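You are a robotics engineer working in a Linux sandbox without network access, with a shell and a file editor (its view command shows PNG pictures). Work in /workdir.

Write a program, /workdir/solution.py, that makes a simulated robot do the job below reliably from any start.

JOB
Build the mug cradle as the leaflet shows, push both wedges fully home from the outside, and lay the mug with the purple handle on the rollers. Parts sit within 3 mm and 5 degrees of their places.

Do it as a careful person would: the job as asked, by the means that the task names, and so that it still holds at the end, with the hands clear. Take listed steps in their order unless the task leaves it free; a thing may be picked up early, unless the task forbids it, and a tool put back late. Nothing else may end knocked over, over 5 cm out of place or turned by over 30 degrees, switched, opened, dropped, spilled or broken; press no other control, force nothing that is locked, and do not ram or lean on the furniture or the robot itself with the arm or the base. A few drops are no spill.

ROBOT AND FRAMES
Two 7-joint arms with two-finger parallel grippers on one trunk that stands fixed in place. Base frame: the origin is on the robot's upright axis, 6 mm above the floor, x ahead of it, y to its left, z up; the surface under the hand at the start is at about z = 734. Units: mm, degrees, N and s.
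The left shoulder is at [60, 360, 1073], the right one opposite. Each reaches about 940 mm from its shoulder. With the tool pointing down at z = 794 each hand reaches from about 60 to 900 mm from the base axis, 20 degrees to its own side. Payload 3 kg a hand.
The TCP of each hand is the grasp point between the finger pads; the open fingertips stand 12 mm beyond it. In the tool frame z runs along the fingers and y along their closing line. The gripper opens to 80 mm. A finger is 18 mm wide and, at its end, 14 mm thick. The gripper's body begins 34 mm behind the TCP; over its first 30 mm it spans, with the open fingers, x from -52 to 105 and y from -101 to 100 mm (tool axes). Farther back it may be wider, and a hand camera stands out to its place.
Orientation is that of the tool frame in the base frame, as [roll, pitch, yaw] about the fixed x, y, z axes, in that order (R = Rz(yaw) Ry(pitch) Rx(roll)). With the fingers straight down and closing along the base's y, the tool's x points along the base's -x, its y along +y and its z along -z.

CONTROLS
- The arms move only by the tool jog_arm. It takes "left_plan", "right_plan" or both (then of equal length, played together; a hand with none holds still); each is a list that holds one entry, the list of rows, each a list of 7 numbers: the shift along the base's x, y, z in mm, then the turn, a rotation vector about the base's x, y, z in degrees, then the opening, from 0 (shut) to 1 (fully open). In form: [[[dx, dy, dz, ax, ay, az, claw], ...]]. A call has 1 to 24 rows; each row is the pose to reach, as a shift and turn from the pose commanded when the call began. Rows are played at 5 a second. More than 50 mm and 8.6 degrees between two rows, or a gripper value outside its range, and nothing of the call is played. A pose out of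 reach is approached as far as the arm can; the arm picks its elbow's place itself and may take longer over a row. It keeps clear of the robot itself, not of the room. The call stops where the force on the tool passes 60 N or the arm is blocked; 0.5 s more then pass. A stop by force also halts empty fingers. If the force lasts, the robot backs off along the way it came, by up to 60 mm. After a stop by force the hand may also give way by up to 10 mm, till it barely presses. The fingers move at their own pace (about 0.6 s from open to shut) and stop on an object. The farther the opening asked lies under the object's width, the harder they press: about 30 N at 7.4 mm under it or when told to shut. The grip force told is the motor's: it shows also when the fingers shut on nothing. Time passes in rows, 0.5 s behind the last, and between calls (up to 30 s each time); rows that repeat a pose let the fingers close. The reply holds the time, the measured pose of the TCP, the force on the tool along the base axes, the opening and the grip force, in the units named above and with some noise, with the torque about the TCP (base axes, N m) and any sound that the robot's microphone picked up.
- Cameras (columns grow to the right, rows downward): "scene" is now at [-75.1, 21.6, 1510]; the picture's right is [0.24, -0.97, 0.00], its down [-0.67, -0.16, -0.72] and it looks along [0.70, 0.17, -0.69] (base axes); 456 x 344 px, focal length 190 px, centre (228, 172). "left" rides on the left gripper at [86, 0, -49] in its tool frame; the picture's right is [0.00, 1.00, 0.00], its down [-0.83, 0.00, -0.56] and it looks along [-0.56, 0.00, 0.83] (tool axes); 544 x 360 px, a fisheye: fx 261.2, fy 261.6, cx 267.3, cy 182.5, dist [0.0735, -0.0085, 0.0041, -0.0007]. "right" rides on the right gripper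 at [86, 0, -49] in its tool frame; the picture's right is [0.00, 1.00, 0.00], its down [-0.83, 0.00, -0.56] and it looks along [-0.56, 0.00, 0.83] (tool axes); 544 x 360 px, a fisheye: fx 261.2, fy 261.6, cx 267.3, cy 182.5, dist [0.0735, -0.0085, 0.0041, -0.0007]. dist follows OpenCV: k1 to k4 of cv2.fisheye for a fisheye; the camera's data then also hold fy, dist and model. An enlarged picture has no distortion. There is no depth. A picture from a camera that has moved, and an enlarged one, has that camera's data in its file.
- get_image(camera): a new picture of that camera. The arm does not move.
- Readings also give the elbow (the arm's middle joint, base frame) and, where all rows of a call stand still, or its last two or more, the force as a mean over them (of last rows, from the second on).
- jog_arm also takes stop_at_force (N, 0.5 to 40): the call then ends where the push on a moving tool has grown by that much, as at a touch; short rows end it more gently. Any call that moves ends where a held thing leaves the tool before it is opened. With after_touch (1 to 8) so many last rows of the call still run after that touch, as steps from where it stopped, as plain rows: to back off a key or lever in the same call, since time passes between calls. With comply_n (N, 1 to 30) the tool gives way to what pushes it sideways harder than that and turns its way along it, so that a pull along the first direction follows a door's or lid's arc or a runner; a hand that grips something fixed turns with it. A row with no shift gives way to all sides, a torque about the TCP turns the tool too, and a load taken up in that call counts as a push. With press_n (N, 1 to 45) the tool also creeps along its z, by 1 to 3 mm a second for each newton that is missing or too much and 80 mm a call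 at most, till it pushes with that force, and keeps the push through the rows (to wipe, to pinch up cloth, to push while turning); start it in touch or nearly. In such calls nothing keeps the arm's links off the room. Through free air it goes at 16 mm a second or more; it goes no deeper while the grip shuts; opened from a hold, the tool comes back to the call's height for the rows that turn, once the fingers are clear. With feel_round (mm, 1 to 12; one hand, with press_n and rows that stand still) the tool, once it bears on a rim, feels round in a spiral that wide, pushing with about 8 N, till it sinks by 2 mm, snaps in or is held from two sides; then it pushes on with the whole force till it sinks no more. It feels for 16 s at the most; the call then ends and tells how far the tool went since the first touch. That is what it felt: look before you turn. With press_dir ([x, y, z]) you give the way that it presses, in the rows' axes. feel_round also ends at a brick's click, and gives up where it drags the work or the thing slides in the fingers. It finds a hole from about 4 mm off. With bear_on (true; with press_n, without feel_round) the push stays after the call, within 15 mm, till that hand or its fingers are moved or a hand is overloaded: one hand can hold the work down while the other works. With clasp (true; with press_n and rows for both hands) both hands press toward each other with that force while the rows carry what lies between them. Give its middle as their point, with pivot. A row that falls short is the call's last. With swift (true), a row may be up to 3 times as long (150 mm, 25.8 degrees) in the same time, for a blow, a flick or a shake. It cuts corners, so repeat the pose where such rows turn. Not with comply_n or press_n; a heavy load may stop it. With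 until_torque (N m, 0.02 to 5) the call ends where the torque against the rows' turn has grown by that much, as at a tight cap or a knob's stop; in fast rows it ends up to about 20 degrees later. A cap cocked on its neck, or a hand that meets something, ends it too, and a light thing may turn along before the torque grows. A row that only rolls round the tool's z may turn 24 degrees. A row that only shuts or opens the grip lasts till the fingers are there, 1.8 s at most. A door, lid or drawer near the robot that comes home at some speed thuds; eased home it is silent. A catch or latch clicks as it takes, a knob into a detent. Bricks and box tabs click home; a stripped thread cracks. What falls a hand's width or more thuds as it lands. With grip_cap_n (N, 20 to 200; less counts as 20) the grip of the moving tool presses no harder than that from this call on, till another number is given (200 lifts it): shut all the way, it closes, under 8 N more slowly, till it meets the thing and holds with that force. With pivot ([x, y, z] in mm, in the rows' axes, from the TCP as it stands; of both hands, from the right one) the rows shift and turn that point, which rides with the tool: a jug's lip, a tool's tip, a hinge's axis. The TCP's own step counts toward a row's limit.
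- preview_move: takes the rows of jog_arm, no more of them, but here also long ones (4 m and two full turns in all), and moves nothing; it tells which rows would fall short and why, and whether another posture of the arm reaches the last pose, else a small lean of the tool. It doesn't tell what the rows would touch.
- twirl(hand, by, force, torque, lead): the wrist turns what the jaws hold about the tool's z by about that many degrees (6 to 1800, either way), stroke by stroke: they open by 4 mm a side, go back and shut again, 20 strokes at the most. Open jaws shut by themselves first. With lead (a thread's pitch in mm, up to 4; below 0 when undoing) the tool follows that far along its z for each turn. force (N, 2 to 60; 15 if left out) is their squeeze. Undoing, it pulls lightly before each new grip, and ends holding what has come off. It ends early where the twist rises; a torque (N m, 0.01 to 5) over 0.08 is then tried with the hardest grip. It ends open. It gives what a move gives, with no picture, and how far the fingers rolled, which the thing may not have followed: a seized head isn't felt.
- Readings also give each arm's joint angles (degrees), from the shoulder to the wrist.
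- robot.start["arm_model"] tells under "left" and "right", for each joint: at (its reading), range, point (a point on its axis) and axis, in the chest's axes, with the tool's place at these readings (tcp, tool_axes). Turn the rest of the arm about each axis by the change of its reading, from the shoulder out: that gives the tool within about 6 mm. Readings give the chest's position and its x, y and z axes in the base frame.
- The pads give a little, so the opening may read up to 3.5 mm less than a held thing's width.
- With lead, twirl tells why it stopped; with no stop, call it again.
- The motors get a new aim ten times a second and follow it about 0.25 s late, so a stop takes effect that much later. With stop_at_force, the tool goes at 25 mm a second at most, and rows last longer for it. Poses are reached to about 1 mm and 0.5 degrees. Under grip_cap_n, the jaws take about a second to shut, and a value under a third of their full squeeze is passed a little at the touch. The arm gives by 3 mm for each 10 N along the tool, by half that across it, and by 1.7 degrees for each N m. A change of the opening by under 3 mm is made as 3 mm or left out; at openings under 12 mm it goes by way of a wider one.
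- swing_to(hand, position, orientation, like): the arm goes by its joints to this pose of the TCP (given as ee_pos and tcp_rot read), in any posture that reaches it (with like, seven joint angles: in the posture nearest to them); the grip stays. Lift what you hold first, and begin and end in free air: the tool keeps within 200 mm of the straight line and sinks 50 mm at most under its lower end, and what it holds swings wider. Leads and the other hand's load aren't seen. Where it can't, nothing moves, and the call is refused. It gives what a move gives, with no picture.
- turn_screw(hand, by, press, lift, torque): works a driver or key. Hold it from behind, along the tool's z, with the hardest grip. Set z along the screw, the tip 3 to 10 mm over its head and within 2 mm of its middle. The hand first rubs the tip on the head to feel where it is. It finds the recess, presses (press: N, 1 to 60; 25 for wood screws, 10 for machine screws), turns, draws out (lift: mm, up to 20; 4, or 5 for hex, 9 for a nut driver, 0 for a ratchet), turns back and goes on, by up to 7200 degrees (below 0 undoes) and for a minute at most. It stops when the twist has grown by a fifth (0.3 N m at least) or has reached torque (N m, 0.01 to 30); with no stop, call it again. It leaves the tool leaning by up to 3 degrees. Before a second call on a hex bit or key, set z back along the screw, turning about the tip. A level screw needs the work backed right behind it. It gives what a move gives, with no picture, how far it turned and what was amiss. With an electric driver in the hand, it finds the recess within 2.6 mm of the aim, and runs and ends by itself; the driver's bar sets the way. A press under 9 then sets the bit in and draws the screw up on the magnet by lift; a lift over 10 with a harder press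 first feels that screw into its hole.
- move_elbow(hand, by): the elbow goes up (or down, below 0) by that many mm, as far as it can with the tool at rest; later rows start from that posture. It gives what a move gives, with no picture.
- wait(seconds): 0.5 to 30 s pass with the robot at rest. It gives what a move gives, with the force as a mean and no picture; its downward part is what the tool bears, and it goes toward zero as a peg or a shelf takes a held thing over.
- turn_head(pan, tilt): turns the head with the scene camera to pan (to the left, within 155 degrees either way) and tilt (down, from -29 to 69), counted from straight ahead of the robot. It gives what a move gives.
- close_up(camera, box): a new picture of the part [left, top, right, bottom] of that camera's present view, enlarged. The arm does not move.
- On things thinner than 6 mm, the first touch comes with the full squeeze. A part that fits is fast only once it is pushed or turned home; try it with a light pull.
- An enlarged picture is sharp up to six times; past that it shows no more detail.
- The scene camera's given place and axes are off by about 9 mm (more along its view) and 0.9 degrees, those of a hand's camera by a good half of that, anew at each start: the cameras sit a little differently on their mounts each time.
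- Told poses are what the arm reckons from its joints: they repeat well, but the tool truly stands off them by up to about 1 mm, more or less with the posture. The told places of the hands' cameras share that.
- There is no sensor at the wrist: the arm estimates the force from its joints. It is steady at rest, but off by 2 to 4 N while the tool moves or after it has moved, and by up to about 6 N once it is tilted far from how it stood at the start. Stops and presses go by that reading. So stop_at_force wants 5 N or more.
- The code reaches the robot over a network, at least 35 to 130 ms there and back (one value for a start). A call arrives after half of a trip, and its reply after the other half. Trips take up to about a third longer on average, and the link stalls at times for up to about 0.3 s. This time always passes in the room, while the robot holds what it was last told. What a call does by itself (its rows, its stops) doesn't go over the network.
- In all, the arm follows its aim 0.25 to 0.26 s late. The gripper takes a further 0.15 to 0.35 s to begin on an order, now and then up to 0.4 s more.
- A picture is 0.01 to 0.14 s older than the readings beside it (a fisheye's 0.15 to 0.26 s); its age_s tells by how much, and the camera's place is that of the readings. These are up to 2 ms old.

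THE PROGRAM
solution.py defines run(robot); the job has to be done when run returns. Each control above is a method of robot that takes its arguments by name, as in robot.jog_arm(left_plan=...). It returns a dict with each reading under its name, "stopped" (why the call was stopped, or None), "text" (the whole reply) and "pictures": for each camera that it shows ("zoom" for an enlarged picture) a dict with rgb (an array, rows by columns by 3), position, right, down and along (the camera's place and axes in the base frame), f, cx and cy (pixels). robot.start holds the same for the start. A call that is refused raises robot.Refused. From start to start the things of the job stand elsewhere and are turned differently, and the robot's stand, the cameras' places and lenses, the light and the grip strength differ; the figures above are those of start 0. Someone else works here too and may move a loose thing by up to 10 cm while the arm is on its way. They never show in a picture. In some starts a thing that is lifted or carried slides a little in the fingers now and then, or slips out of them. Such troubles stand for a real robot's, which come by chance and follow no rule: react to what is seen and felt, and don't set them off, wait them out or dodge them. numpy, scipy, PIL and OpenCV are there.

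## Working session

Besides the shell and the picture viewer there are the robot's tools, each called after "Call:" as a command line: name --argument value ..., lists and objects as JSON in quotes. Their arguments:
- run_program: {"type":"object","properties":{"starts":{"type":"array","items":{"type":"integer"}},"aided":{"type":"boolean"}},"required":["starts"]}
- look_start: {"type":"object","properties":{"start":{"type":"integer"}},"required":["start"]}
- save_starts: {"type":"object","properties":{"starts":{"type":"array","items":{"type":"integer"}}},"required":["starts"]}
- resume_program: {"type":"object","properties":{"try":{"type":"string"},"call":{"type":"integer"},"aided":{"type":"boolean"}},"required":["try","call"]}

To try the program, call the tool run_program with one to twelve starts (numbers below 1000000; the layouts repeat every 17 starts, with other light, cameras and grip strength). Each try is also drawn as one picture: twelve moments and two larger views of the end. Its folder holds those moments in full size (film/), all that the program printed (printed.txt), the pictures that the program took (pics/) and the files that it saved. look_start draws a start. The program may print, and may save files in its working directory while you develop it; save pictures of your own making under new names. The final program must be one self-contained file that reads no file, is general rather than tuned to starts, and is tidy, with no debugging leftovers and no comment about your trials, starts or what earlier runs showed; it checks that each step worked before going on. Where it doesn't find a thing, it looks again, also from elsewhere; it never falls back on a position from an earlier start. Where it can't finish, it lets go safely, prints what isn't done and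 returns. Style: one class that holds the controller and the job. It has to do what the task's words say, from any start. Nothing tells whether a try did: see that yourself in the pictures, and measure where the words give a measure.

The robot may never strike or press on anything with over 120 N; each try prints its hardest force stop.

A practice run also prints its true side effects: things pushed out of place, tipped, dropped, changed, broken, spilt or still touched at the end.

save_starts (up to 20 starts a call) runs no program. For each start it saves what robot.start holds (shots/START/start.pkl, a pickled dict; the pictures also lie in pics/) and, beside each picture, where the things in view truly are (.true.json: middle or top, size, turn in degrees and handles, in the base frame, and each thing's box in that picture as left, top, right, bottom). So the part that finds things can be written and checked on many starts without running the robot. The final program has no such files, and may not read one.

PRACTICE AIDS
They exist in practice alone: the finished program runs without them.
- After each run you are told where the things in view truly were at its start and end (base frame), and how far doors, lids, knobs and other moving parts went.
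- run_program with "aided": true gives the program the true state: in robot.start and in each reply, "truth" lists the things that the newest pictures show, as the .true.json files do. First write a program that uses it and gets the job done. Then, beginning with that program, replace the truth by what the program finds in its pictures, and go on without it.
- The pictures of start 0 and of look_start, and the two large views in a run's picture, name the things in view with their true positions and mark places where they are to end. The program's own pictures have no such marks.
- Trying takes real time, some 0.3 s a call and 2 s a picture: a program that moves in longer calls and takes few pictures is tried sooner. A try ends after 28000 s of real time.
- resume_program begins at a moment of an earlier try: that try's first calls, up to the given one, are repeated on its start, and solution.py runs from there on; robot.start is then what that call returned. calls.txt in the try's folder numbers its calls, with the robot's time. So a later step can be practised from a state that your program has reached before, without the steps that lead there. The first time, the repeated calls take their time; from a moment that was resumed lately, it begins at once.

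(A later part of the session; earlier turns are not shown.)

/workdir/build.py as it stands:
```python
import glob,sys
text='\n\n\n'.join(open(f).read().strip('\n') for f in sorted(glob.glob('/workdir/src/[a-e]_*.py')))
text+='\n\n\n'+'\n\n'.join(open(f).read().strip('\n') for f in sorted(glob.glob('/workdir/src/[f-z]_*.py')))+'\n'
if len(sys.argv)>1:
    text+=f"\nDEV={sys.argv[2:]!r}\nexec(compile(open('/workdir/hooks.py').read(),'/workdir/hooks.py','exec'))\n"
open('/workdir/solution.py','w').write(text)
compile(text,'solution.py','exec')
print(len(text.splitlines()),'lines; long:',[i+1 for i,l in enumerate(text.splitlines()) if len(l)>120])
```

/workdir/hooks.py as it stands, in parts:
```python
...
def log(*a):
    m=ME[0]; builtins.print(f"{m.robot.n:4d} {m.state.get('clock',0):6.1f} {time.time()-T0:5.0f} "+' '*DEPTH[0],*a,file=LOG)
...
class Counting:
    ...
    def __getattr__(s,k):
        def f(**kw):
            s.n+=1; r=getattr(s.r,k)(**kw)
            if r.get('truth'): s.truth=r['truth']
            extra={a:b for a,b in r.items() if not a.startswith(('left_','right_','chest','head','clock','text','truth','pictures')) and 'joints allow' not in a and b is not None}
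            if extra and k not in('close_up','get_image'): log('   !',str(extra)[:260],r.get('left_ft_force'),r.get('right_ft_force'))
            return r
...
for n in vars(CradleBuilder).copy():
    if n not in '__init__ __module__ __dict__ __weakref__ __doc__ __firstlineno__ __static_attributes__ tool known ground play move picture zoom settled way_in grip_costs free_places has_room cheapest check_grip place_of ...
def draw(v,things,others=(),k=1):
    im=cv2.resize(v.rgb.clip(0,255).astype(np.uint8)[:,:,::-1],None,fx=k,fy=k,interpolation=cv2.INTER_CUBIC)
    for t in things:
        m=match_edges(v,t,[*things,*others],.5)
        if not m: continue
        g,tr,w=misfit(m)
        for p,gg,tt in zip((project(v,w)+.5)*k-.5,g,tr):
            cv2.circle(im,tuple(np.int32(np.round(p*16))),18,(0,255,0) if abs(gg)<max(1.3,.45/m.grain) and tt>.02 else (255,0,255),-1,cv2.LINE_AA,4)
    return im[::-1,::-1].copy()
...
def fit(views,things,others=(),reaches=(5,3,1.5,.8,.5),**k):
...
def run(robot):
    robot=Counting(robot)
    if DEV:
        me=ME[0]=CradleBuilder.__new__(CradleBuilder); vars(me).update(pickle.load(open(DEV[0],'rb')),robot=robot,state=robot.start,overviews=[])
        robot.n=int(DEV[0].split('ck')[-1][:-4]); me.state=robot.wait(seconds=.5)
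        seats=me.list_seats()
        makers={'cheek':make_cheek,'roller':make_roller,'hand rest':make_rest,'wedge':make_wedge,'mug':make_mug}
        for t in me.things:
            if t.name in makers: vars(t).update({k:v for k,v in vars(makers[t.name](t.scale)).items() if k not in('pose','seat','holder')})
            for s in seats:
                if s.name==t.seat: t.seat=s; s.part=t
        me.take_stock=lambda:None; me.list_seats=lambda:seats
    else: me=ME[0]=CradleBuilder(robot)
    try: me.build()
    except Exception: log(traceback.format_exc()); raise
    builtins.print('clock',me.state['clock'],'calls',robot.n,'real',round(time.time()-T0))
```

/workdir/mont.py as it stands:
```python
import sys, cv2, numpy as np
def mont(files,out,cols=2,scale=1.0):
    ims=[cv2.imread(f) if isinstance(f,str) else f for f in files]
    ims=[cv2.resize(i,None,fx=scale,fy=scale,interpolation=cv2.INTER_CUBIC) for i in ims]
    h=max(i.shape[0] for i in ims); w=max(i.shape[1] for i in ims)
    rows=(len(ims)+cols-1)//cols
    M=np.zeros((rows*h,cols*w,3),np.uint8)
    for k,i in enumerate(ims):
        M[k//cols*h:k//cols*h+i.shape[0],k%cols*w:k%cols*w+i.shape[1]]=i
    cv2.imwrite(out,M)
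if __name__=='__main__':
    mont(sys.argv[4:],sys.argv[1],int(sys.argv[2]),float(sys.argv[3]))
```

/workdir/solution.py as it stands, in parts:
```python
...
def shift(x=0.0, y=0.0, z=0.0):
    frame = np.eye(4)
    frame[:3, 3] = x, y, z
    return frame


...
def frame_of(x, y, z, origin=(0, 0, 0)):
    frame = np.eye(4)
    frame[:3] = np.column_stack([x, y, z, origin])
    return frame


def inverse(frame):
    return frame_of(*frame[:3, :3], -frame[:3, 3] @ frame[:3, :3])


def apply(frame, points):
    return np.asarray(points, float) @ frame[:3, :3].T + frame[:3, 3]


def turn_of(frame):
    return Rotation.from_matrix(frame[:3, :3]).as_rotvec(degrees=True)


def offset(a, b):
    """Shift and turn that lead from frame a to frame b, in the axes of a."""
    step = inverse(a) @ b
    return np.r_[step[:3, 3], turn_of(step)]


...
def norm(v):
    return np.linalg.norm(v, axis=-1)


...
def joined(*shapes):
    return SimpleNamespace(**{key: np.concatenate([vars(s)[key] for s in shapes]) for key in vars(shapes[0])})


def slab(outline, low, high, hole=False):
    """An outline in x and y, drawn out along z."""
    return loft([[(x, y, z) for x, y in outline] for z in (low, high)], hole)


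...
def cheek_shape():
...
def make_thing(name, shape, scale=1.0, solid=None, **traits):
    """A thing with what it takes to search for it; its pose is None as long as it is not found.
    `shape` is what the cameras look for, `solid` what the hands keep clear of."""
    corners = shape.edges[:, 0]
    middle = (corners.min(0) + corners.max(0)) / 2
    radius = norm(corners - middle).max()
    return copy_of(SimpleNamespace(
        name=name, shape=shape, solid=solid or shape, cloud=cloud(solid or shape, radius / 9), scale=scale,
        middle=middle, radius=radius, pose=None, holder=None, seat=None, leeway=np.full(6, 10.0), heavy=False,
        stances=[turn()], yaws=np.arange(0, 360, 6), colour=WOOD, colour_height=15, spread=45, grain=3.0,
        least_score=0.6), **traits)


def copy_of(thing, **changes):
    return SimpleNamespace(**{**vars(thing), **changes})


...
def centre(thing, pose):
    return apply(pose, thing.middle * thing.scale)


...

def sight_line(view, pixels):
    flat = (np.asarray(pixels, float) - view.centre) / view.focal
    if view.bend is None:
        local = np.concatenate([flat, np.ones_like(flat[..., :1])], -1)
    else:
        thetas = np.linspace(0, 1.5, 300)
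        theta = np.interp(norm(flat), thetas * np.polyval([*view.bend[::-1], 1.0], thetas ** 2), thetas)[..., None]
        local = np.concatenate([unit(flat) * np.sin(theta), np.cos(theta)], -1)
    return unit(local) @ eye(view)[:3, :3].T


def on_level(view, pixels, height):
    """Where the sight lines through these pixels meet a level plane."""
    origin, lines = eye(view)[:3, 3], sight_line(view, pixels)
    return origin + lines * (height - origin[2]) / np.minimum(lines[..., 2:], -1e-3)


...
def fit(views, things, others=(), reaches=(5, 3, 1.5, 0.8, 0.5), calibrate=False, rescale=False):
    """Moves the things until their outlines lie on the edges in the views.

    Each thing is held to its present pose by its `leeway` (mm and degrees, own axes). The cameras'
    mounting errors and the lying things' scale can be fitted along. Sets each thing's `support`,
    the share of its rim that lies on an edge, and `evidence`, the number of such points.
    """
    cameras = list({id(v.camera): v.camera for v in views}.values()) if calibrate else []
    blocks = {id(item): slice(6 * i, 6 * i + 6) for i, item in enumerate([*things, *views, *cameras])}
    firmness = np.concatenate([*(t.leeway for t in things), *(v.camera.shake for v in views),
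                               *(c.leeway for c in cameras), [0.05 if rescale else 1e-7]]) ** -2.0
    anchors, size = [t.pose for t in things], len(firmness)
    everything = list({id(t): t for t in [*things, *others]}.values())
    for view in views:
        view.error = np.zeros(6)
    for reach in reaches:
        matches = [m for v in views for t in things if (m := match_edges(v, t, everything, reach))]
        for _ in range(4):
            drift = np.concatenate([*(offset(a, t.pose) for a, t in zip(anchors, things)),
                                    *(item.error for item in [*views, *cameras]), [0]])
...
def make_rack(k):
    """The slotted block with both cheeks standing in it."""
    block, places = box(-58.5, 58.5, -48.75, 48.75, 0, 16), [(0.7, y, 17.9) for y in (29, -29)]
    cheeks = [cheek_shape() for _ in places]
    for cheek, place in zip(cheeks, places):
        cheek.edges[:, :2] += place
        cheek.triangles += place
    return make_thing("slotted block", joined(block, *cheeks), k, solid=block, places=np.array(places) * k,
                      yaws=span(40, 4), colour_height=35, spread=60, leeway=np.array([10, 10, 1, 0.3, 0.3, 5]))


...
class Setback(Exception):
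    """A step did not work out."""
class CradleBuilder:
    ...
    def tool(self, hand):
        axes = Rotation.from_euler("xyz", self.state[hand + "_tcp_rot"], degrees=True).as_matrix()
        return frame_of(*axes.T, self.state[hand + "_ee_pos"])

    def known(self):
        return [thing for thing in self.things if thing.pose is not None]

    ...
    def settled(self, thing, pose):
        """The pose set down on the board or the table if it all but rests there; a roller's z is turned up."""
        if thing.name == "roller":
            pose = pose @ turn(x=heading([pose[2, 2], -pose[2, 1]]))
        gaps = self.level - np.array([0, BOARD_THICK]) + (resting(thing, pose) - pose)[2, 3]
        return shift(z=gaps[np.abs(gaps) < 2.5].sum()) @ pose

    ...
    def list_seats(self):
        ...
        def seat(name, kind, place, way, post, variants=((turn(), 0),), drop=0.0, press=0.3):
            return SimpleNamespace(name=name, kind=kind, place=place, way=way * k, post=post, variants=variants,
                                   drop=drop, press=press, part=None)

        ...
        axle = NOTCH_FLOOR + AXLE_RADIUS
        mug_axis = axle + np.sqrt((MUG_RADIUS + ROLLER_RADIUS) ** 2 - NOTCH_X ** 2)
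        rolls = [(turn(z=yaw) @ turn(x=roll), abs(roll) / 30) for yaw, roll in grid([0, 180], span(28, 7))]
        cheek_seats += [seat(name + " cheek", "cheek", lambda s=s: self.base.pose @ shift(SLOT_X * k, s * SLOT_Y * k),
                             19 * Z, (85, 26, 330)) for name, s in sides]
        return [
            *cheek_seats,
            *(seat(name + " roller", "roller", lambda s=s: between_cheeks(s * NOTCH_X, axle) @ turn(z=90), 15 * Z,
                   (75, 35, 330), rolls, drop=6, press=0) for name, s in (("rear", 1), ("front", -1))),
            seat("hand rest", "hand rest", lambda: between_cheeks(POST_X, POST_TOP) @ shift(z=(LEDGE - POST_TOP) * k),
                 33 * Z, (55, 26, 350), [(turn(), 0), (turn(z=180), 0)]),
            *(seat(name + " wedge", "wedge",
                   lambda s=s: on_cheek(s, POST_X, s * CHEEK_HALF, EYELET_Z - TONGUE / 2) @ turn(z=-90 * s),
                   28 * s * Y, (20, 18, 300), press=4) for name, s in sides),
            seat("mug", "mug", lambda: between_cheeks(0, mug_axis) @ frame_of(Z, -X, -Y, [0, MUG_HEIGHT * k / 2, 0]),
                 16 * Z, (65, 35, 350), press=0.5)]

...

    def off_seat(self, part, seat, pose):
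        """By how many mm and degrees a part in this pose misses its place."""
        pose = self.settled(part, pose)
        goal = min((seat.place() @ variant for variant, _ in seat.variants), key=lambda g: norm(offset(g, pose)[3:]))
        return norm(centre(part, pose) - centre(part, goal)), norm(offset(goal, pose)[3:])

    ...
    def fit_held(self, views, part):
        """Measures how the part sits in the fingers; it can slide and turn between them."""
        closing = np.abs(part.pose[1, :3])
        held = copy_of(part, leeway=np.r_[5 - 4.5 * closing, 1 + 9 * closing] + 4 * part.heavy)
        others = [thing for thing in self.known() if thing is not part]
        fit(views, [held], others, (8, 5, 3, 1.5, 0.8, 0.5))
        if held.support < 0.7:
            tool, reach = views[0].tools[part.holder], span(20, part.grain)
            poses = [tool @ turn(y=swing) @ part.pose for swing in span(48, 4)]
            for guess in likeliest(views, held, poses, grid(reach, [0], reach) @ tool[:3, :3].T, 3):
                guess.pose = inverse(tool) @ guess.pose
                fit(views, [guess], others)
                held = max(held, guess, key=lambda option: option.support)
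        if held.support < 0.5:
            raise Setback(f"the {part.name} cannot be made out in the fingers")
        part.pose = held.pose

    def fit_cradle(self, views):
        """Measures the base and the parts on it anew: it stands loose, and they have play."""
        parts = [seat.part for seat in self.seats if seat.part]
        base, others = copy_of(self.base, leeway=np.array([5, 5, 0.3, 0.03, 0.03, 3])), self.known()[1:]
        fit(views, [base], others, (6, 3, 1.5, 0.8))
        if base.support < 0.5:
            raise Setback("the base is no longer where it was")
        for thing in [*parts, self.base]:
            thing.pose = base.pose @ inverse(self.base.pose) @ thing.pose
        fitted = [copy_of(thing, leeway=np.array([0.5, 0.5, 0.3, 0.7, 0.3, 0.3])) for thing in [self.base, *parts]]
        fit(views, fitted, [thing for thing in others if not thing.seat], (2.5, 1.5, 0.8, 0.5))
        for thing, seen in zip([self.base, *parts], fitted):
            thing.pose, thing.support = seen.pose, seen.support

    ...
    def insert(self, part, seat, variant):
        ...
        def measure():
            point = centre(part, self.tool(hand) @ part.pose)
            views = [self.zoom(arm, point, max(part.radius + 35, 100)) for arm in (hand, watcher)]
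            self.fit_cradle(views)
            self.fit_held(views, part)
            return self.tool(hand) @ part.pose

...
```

View /workdir/pics/m.png

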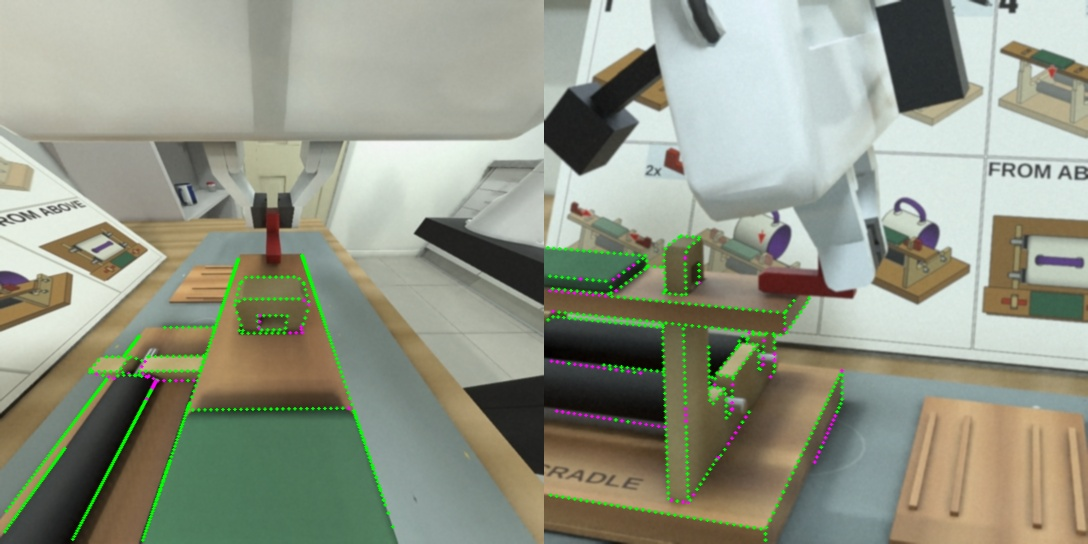

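```bash
cd /workdir; cat > ed.py <<'EOF'
def rep(f,a,b):
    import glob
    p=glob.glob(f'/workdir/src/{f}_*.py')[0] if len(f)==1 else f; s=open(p).read()
    assert s.count(a)==1,(f,s.count(a),a[:80]); open(p,'w').write(s.replace(a,b))
def redef(f,name,new):
    """replace function/method name by new text"""
    import glob,re
    p=glob.glob(f'/workdir/src/{f}_*.py')[0]; L=open(p).read().split('\n')
    i=[k for k,l in enumerate(L) if re.match(rf' {{0,4}}def {name}\(',l)]; assert len(i)==1,(name,i); i=i[0]
    ind=len(L[i])-len(L[i].lstrip()); j=i+1
    while j<len(L) and (not L[j].strip() or len(L[j])-len(L[j].lstrip())>ind): j+=1
    while not L[j-1].strip(): j-=1
    if new.strip(): L[i:j]=new.strip('\n').split('\n')
    else: del L[i:j+(1 if ind else 2)]
    open(p,'w').write('\n'.join(L))
EOF
python3 - <<'EOF'
from ed import *
rep('a','''def slab(outline''','''def placed(shape, frame):
    edges = np.concatenate([apply(frame, shape.edges[:, :2]), shape.edges[:, 2:] @ frame[:3, :3].T], 1)
    return copy_of(shape, edges=edges, triangles=apply(frame, shape.triangles), facing=shape.facing @ frame[:3, :3].T)


def slab(outline''')
rep('e','''    cheeks = [cheek_shape() for _ in places]
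    for cheek, place in zip(cheeks, places):
        cheek.edges[:, :2] += place
        cheek.triangles += place
''','''    cheeks = [placed(cheek_shape(), shift(*place)) for place in places]
''')
redef('c','sight_line',''); redef('c','on_level','')
rep('b','pose=None, holder=None, seat=None, leeway=np.full(6, 10.0), heavy=False,\n','pose=None, anchor=None, holder=None, seat=None, leeway=np.full(6, 10.0),\n')
rep('b','least_score=0.6)','least_score=0.6, heavy=False)')
rep('c','anchors, size = [t.pose for t in things], len(firmness)','anchors, size = [t.pose if t.anchor is None else t.anchor for t in things], len(firmness)')
rep('c','''Each thing is held to its present pose by its `leeway` (mm and degrees, own axes). The cameras'
    mounting''','''Each thing is held to its anchor, or else to its pose, by its `leeway` (mm and degrees). The cameras'
    mounting''')
redef('g','off_seat','''
    def nearest_place(self, part, seat, pose):
        pose = self.settled(part, pose)
        return pose, min((seat.place() @ turned for turned, _ in seat.variants), key=lambda p: norm(offset(p, pose)[3:]))

    def off_seat(self, part, seat, pose):
        """By how many mm and degrees a part in this pose misses its place."""
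        pose, goal = self.nearest_place(part, seat, pose)
        return norm(centre(part, pose) - centre(part, goal)), norm(offset(goal, pose)[3:])
''')
redef('g','fit_cradle','''
    def fit_cradle(self, views, *held):
        """Measures the base, the parts on it and a held part anew: the base stands loose, and the parts have play."""
        members = [self.base, *(seat.part for seat in self.seats if seat.part)]
        others = [thing for thing in self.known()[1:] if not thing.seat]
        frames = [inverse(self.base.pose) @ thing.pose for thing in members]
        cradle = copy_of(self.base, leeway=np.array([5, 5, 0.02, 0.01, 0.01, 3]), shape=joined(*(
            placed(thing.shape, frame_of(*f[:3, :3].T, f[:3, 3] / thing.scale)) for thing, f in zip(members, frames))))
        fit(views, [cradle], others, (6, 3, 1.5, 0.8))
        if cradle.support < 0.45:
            raise Setback("the base is no longer where it was")
        for part in held:
            self.fit_held(views, part)
        fitted = [copy_of(cradle, shape=self.base.shape)]
        self.base.pose = cradle.pose
        for part, frame in zip(members[1:], frames[1:]):
            part.pose, place = self.nearest_place(part, part.seat, cradle.pose @ frame)
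            fitted.append(copy_of(part, anchor=place, leeway=np.array([0.3, 0.3, 0.1, 0.2, 0.2, 0.2])))
        fitted += [copy_of(part, leeway=np.full(6, 0.5)) for part in held]
        fit(views, fitted, [thing for thing in others if not thing.holder], (2.5, 1.5, 0.8, 0.5))
        for thing, seen in zip([*members, *held], fitted):
            thing.pose, thing.support = seen.pose, seen.support
''')
rep('g','''            self.fit_cradle(views)
            self.fit_held(views, part)
''','''            self.fit_cradle(views, part)
''')
rep('g','(8, 5, 3, 1.5, 0.8, 0.5))','(8, 5, 3, 1.5, 0.8))')
rep('g','(75, 35, 330), rolls','(35, 35, 330), rolls')
s=open('hooks.py').read()
s=s.replace("def draw(v,","""_play=CradleBuilder.play
def play(self,hand,poses,**k):
    r=_play(self,hand,poses,**k); log('  play',hand,len(poses),np.round(self.tool(hand)[:3,3]-poses[-1][:3,3],2).tolist(),np.round(turn_of(self.tool(hand)@inverse(poses[-1])),2).tolist(),'F',self.state[hand+'_ft_force'],'open',self.state[hand+'_opening']); return r
CradleBuilder.play=play
def draw(v,""").replace("check_grip place_of","check_grip nearest_place place_of").replace("log('   !',str(extra)[:260],r.get('left_ft_force'),r.get('right_ft_force'))","log('   !',str({a:str(b)[:60] for a,b in extra.items() if a!='stopped'}))")
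open('hooks.py','w').write(s)
EOF
python3 build.py dev runs/015_start0/ck54.pkl; sed -i 's#runs/015#/workdir/runs/015#' solution.py; ls runs/015_start0; sed -n '52,57p' runs/015_start0/calls.txt | cut -c1-100
```

```text
1326 lines; long: [850, 856, 1067, 1119, 1247]
calls.txt
ck111.pkl
ck135.pkl
ck170.pkl
ck194.pkl
ck54.pkl
ck90.pkl
film
film.png
log.txt
ov
pics
printed.txt
solution.py
52 82.8 s close_up
53 85.7 s jog_arm
54 85.7 s close_up
55 89.5 s jog_arm
56 89.5 s close_up
57 90.6 s jog_arm
```

Call:
resume_program --try "015_start0" --call 54 --aided true

```text
start 0: the program crashed; ended at 87 s after 1 calls; force stops 0; side effects: none; picture: runs/016_start0/film.png
truly, at the start (base frame, mm): cradle cheek middle [757.0, 303.0, 810.0], turned -86.0 degrees; rubber roller middle [788.0, -86.0, 762.0], turned 4.0 degrees; locking wedge middle [627.0, 324.0, 756.0], turned -119.0 degrees; cradle cheek middle [761.0, 245.0, 810.0], turned -86.0 degrees; rubber roller middle [792.0, -138.0, 762.0], turned 4.0 degrees; locking wedge middle [598.0, 203.0, 756.0], turned -76.0 degrees; hand rest middle [621.0, 66.0, 753.0], turned -84.0 degrees; blank mug with a purple handle middle [668.0, 436.0, 793.0], turned 4.0 degrees; slotted block middle [773.0, 275.0, 754.0], turned -86.0 degrees; roller rest middle [790.0, -112.0, 750.0], turned -86.0 degrees; cradle base middle [756.0, 75.0, 756.0], turned -86.0 degrees; cradle parts board middle [720.0, 72.0, 740.0], turned -86.0 degrees
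truly, at the end (base frame, mm): cradle cheek middle [757.0, 303.0, 810.0], turned -86.0 degrees; rubber roller middle [788.0, -86.0, 762.0], turned 4.0 degrees; locking wedge middle [627.0, 324.0, 756.0], turned -119.0 degrees; cradle cheek middle [761.0, 245.0, 810.0], turned -86.0 degrees; rubber roller middle [792.0, -138.0, 762.0], turned 4.0 degrees; locking wedge middle [598.0, 203.0, 756.0], turned -76.0 degrees; hand rest middle [621.0, 66.0, 753.0], turned -84.0 degrees; blank mug with a purple handle middle [668.0, 436.0, 793.0], turned 4.0 degrees; roller rest middle [790.0, -112.0, 750.0], turned -86.0 degrees; slotted block middle [773.0, 275.0, 754.0], turned -86.0 degrees; cradle parts board middle [720.0, 72.0, 740.0], turned -86.0 degrees; cradle base middle [756.0, 75.0, 756.0], turned -86.0 degrees; mug cradle leaflet middle [1032.0, 29.0, 867.0], turned -85.0 degrees
Traceback (most recent call last):
  File "/workdir/hooks.py", line 95, in run
    try: me.build()
         ~~~~~~~~^^
  File "/workdir/hooks.py", line 33, in g
    r=f(self,*a,**k)
  File "solution.py", line 1315, in build
    self.mount(seat)
    ~~~~~~~~~~^^^^^^
  File "/workdir/hooks.py", line 78, in mount
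    pickle.dump({k:v for k,v in vars(self).items() if k not in('robot','seats','overviews','state')},open(f'ck{self.robot.n}.pkl','wb'))
    ~~~~~~~~~~~^^^^^^^^^^^^^^^^^^^^^^^^^^^^^^^^^^^^^^^^^^^^^^^^^^^^^^^^^^^^^^^^^^^^^^^^^^^^^^^^^^^^^^^^^^^^^^^^^^^^^^^^^^^^^^^^^^^^^^^^^
AttributeError: Can't get local object 'run.<locals>.<lambda>'
```

```bash
cd /workdir; sed -i "s/'overviews','state')}/'overviews','state','take_stock','list_seats')}/; s/            if t.name in makers/            t.anchor=None\n            if t.name in makers/; s#pickle.load(open(DEV\[0\]#pickle.load(open('/workdir/runs/'+DEV[0]#" hooks.py; python3 build.py dev 015_start0/ck54.pkl
```

```text
1326 lines; long: [850, 856, 1067, 1119, 1247]
```

Call:
resume_program --try "015_start0" --call 54 --aided true

```text
start 0: the program ran to its end; ended at 370 s after 242 calls; force stops 0; side effects: none; picture: runs/017_start0/film.png
truly, at the start (base frame, mm): cradle cheek middle [757.0, 303.0, 810.0], turned -86.0 degrees; rubber roller middle [788.0, -86.0, 762.0], turned 4.0 degrees; locking wedge middle [627.0, 324.0, 756.0], turned -119.0 degrees; cradle cheek middle [761.0, 245.0, 810.0], turned -86.0 degrees; rubber roller middle [792.0, -138.0, 762.0], turned 4.0 degrees; locking wedge middle [598.0, 203.0, 756.0], turned -76.0 degrees; hand rest middle [621.0, 66.0, 753.0], turned -84.0 degrees; blank mug with a purple handle middle [668.0, 436.0, 793.0], turned 4.0 degrees; slotted block middle [773.0, 275.0, 754.0], turned -86.0 degrees; roller rest middle [790.0, -112.0, 750.0], turned -86.0 degrees; cradle base middle [756.0, 75.0, 756.0], turned -86.0 degrees; cradle parts board middle [720.0, 72.0, 740.0], turned -86.0 degrees
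truly, at the end (base frame, mm): cradle cheek middle [748.0, 138.0, 812.0], turned -87.0 degrees; rubber roller middle [794.0, 76.0, 783.0], turned 93.0 degrees; locking wedge middle [694.0, 134.0, 865.0], turned 93.0 degrees; cradle cheek middle [754.0, 13.0, 812.0], turned -87.0 degrees; rubber roller middle [739.0, 75.0, 783.0], turned 93.0 degrees; locking wedge middle [700.0, 5.0, 865.0], turned -87.0 degrees; hand rest middle [697.0, 73.0, 853.0], turned -87.0 degrees; blank mug with a purple handle middle [766.0, 75.0, 847.0], turned -63.0 degrees
right cheek: 0.5 mm and 0.1 degrees from its place 0.9504132231404959
left cheek: 0.6 mm and 0.2 degrees from its place 0.9723502304147466
rear roller: 0.6 mm and 0.1 degrees from its place 0.972972972972973
front roller: 0.2 mm and 0.1 degrees from its place 0.9920634920634921
hand rest: 0.3 mm and 0.2 degrees from its place 0.9057971014492754
right wedge: 1.1 mm and 0.3 degrees from its place 0.3389830508474576
left wedge: 0.1 mm and 0.1 degrees from its place 0.6875
mug: 0.7 mm and 0.2 degrees from its place 0.940379403794038
clock 369.5 calls 296 real 439
```

```bash
cd /workdir/runs/017_start0; sed -n '/mount right wedge/,/mount left wedge/p' log.txt | grep -v -E "^.{18} *(->|fit_cradle \[|fit_held \[|set_jaws|off_seat)|fit fit_cradle (roller|hand rest)" | cut -c1-170 | tail -42; sed -n '/mount mug/,$p' log.txt | grep -E "plan|take |fit .* mug|put_down|!|PRINT" | cut -c1-190; cd ov; python3 /workdir/mont.py /workdir/pics/m.png 2 0.7 $(ls *fit_cradle* | tail -14 | awk 'NR==3||NR==4||NR==5||NR==9||NR==12||NR==14')
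```

```text
 199  242.7   245       fit fit_cradle cheek <[770.7  14.8 764.8] x4 z[-0.0, 0.01, 1.0]> sup 0.63/87 |err [-1.1  0.2 -0.6] yaw -86.0 tilt 2 d [-0.7  0.3  0.  -0.2 -0.  -0
 199  242.7   245       fit fit_cradle cheek <[762.5 139.2 764.6] x4 z[-0.0, 0.0, 1.0]> sup 0.55/40 |err [-2.2 -0.7 -0.8] yaw -86.0 tilt 2 d [-0.4  0.   0.  -0.1 -0.1  0.
 199  242.7   245       fit fit_cradle wedge <[701.5   9.2 852.3] x94 z[0.01, -0.09, 1.0]> sup 0.89/24 |err [-0.8  0.3 -2.2] yaw -86.0 tilt 1 d [ 0.1  0.3 -0.  -0.   0.1 
 200  245.3   249       play left 5 [-0.06, 0.07, 0.12] [-0.02, -0.08, 0.12] F [0.3, 0.1, 1.1] open 7.6
 200  245.3   249     ease wedge <[703.3 -21.3 854.4] x94 z[-0.0, 0.01, 1.0]>
 201  246.2   250        play left 2 [0.49, 0.13, 0.24] [0.06, -0.0, -0.01] F [0.4, 1.3, 1.4] open 7.6
 203  246.2   252       fit fit_cradle base <[754.7  74.6 764.8] x4 z[-0.0, 0.0, 1.0]> sup 0.77/144 |err [-1.3 -0.4 -0.9] yaw -86.0 tilt 0 d [-0.2  0.4 -0.   0.  -0.  -0.
 203  246.2   252       fit fit_cradle cheek <[771.4  13.3 764.8] x4 z[-0.0, 0.0, 1.0]> sup 0.84/144 |err [-0.4  0.4 -0.7] yaw -86.0 tilt 0 d [-0.5 -0.8 -0.   0.2  0.   0
 203  246.2   252       fit fit_cradle cheek <[762.7 137.5 764.7] x4 z[-0.0, 0.0, 1.0]> sup 1.00/16 |err [-2.  -0.5 -0.7] yaw -86.0 tilt 0 d [-0.7 -1.   0.   0.   0.1 -0.
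 203  246.2   252       fit fit_cradle wedge <[704.2 -22.  856.7] x94 z[-0.0, 0.1, 1.0]> sup 0.98/42 |err [-0.2 -0.  -0.7] yaw -87.0 tilt 6 d [-0.1  0.1  0.3 -0.1 -0.  -0
 203  246.2   252     ease wedge <[704.2 -23.5 854.4] x94 z[-0.0, 0.0, 1.0]>
 204  247.8   254        play left 2 [-0.33, -0.42, 0.17] [0.22, -0.02, -0.05] F [-0.3, -0.4, 0.4] open 7.6
 206  247.8   256       fit fit_cradle base <[753.6  74.8 764.8] x4 z[-0.0, 0.0, 1.0]> sup 0.80/164 |err [-2.4 -0.2 -0.9] yaw -86.0 tilt 0 d [-0.6 -0.2 -0.   0.  -0.   0.
 206  247.8   256       fit fit_cradle cheek <[770.5  13.5 764.8] x4 z[-0.0, 0.0, 1.0]> sup 0.86/144 |err [-1.3  0.6 -0.7] yaw -86.0 tilt 0 d [-0.3 -0.2  0.   0.1 -0.  -0
 206  247.8   256       fit fit_cradle cheek <[762.2 138.1 764.6] x4 z[-0.0, 0.0, 1.0]> sup 0.93/13 |err [-2.6  0.2 -0.8] yaw -86.0 tilt 0 d [-0.   0.2 -0.   0.1 -0.  -0.
 206  247.8   256       fit fit_cradle wedge <[703.7 -22.7 856.1] x94 z[-0.01, 0.13, 0.99]> sup 0.66/27 |err [-0.8  2.6 -0.5] yaw -86.0 tilt 1 d [-0.1  0.4  0.1 -0.1  0. 
 206  247.8   256     ease wedge <[703.3 -23.4 854.3] x94 z[-0.0, 0.0, 1.0]>
 207  249.3   258        play left 2 [0.17, 0.45, -0.22] [0.18, 0.42, -0.09] F [0.0, 0.9, 1.9] open 7.6
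 209  249.3   260       fit fit_cradle base <[753.6  75.5 764.8] x4 z[-0.0, 0.0, 1.0]> sup 0.36/59 |err [-2.4  0.5 -0.8] yaw -86.0 tilt 0 d [-0.7 -0.2 -0.   0.   0.   0.1
 209  249.3   260       fit fit_cradle cheek <[770.5  14.2 764.9] x4 z[-0.0, 0.0, 1.0]> sup 0.79/129 |err [-1.3  1.2 -0.6] yaw -86.0 tilt 0 d [-0.7 -0.2  0.1  0.1  0.   0
 209  249.3   260       fit fit_cradle cheek <[762.2 138.8 764.6] x4 z[-0.0, -0.0, 1.0]> sup 0.94/15 |err [-2.5  0.8 -0.8] yaw -86.0 tilt 0 d [-0.7 -0.2 -0.   0.   0.   0
 209  249.3   260       fit fit_cradle wedge <[704.3 -22.9 851.2] x94 z[0.02, -0.14, 0.99]> sup 0.90/28 |err [ 0.1  1.6 -2.1] yaw -86.0 tilt 8 d [ 0.1 -0.6  0.1  0.1 -0. 
 209  249.3   260     ease wedge <[703.2 -20.6 854.4] x94 z[-0.0, 0.0, 1.0]>
 210  250.9   263        play left 2 [-0.27, -0.2, -0.69] [0.12, 0.12, -0.26] F [0.6, -1.0, 0.7] open 7.6
 210  250.9   263     ease wedge <[701.1   9.1 854.4] x94 z[-0.0, 0.0, 1.0]>
 211  252.9   267        play left 5 [-0.52, -0.41, -0.95] [0.02, 0.11, -0.26] F [-0.1, -1.6, -1.5] open 7.6
 213  252.9   269        fit fit_held wedge <[699.8  23.8 857.1] x94 z[0.06, -0.75, 0.66]> sup 0.45/18 |err [0.1 6.5 1.5] yaw -86.0 tilt 1 d [ 0.8 -0.2  1.3  0.  -0.5 -0.
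 213  252.9   269        fit fit_held wedge <[699.7  24.5 853.4] x94 z[0.05, -0.66, 0.75]> sup 0.42/17 |err [-0.   8.6 -1.7] yaw -86.0 tilt 1 d [-1.8 -0.2 -0.7 -0.   2.7 
 213  252.9   269        fit fit_held wedge <[700.5   8.4 854.1] x94 z[-0.0, 0.0, 1.0]> sup 0.69/25 |err [ 0.1  0.4 -1.8] yaw -86.0 tilt 1 d [ 1.3  0.1  0.6 -0.2  4.1 -0.
 213  252.9   270       fit fit_cradle base <[752.   75.3 764.8] x3 z[-0.0, 0.0, 1.0]> sup 0.73/132 |err [-2.  -0.7 -0.8] yaw -87.0 tilt 0 d [-1.1 -1.4 -0.   0.  -0.   0.
 213  252.9   270       fit fit_cradle cheek <[767.8  15.5 764.9] x2 z[0.0, 0.01, 1.0]> sup 0.51/74 |err [-0.8 -1.9 -1.5] yaw -87.0 tilt 4 d [-0.3  0.5  0.  -0.3  0.1  0.
 213  252.9   270       fit fit_cradle cheek <[762.7 139.8 764.7] x3 z[-0.0, 0.0, 1.0]> sup 0.52/38 |err [-1.1 -1.8 -0.8] yaw -87.0 tilt 3 d [-0.7  0.1  0.  -0.  -0.   0.
 213  252.9   270       fit fit_cradle wedge <[699.8   8.2 854.1] x94 z[-0.01, 0.0, 1.0]> sup 0.89/32 |err [-0.5  0.1 -1.8] yaw -86.0 tilt 1 d [-0.2  0.7  0.1 -0.1 -0.   
 213  252.9   270     let_go wedge
 214  255.2   274         play left 3 [0.03, -0.09, -0.27] [0.01, 0.08, -0.18] F [0.0, -0.8, 0.5] open 15.5
 215  256.8   275        play left 5 [0.52, 0.14, 0.01] [0.01, 0.05, -0.13] F [0.1, 0.9, 0.8] open 15.5
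 217  256.8   277       fit fit_cradle base <[752.9  75.4 764.8] x3 z[-0.0, 0.0, 1.0]> sup 0.70/112 |err [-1.1 -0.6 -0.8] yaw -87.0 tilt 0 d [ 0.1  1.2 -0.   0.  -0.  -0.
 217  256.8   277       fit fit_cradle cheek <[768.3  13.3 764.9] x3 z[-0.0, 0.01, 1.0]> sup 0.85/137 |err [-0.5  0.  -0.6] yaw -87.0 tilt 1 d [-0.6 -1.  -0.  -0.2 -0.1  
 217  256.8   277       fit fit_cradle cheek <[762.1 137.3 764.8] x3 z[-0.0, 0.0, 1.0]> sup 0.91/60 |err [-1.6 -0.4 -0.7] yaw -87.0 tilt 0 d [-1.3 -1.3  0.1 -0.1  0.   0.
 217  256.8   277       fit fit_cradle wedge <[699.5   7.4 854.6] x93 z[0.0, 0.01, 1.0]> sup 0.34/20 |err [-0.7  5.4 -0.3] yaw -87.0 tilt 0 d [ 0.6  1.3  0.5  0.3  0.2 -1
 217  256.8   277     PRINT right wedge: 1.1 mm and 0.3 degrees from its place 0.3389830508474576
 217  256.8   277   mount left wedge
 251  294.5   335    plan mug mug
 251  294.5   335     -> plan plan(left,7,cost 6.8,place <[616.7   7.5 745.5] x124 z[-0.0, 0.0, 1.0]>) cpu 0.1
 251  294.5   335    take left mug ns
 254  298.6   338       fit recheck mug <[688.3 437.4 746. ] x-176 z[-0.0, 0.0, 1.0]> sup 0.91/212 |err [-0.6  0.1  0.1] yaw 4.0 tilt 0 d [-0.  -0.1  0.4  0.1  0.2  0. ] 
 257  303.1   342    put_down mug <[616.7   7.5 745.5] x124 z[-0.0, 0.0, 1.0]>
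 269  325.1   380        fit examine mug <[616.3   7.3 746.2] x125 z[0.0, -0.0, 1.0]> sup 0.95/319 |err [0.6 0.2 0.4] yaw -56.0 tilt 0 d [ 0.  0.  0.  0.  0. -0.] 
 269  325.1   380    plan mug mug
 269  325.1   380     -> plan plan(right,160,cost 2.7,place None) cpu 0.1
 269  325.1   380    take right mug ns
 273  336.5   388       fit recheck mug <[616.2   7.9 746.7] x125 z[-0.0, -0.0, 1.0]> sup 0.97/253 |err [0.2 0.8 0.9] yaw -56.0 tilt 0 d [ 0.6 -0.2  1.  -0.2  0.1  0.2] 
 283  353.3   416       fit fit_cradle mug <[762.6 122.2 854.6] x-42 z[0.04, -1.0, -0.01]> sup 0.96/269 |err [-1.1 -0.   0.2] yaw 159.0 tilt 90 d [-1.9  0.4  0.1 -0.  -0.2 -0.1] 
 286  355.2   421       fit fit_cradle mug <[763.8 123.5 841.8] x-112 z[0.05, -1.0, -0.01]> sup 0.95/271 |err [-0.1  0.2 -0.8] yaw 21.0 tilt 90 d [-1.1 -0.1  0.7  0.  -0.2 -0.1] 
 290  358.3   428       fit fit_cradle mug <[764.1 122.6 825.9] x63 z[0.05, -1.0, 0.0]> sup 0.95/242 |err [ 0.3 -0.4 -0.2] yaw -92.0 tilt 90 d [-1.2 -0.2  0.6  0.  -0.3 -0.1] 
 294  362.2   435       fit fit_cradle mug <[763.8 123.4 825.8] x-112 z[0.05, -1.0, -0.0]> sup 0.94/347 |err [ 0.2  1.3 -0.5] yaw -63.0 tilt 90 d [-0.1  0.1 -0.5  0.3 -0.2  0.1] 
 294  362.2   435     PRINT mug: 0.7 mm and 0.2 degrees from its place 0.940379403794038
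```

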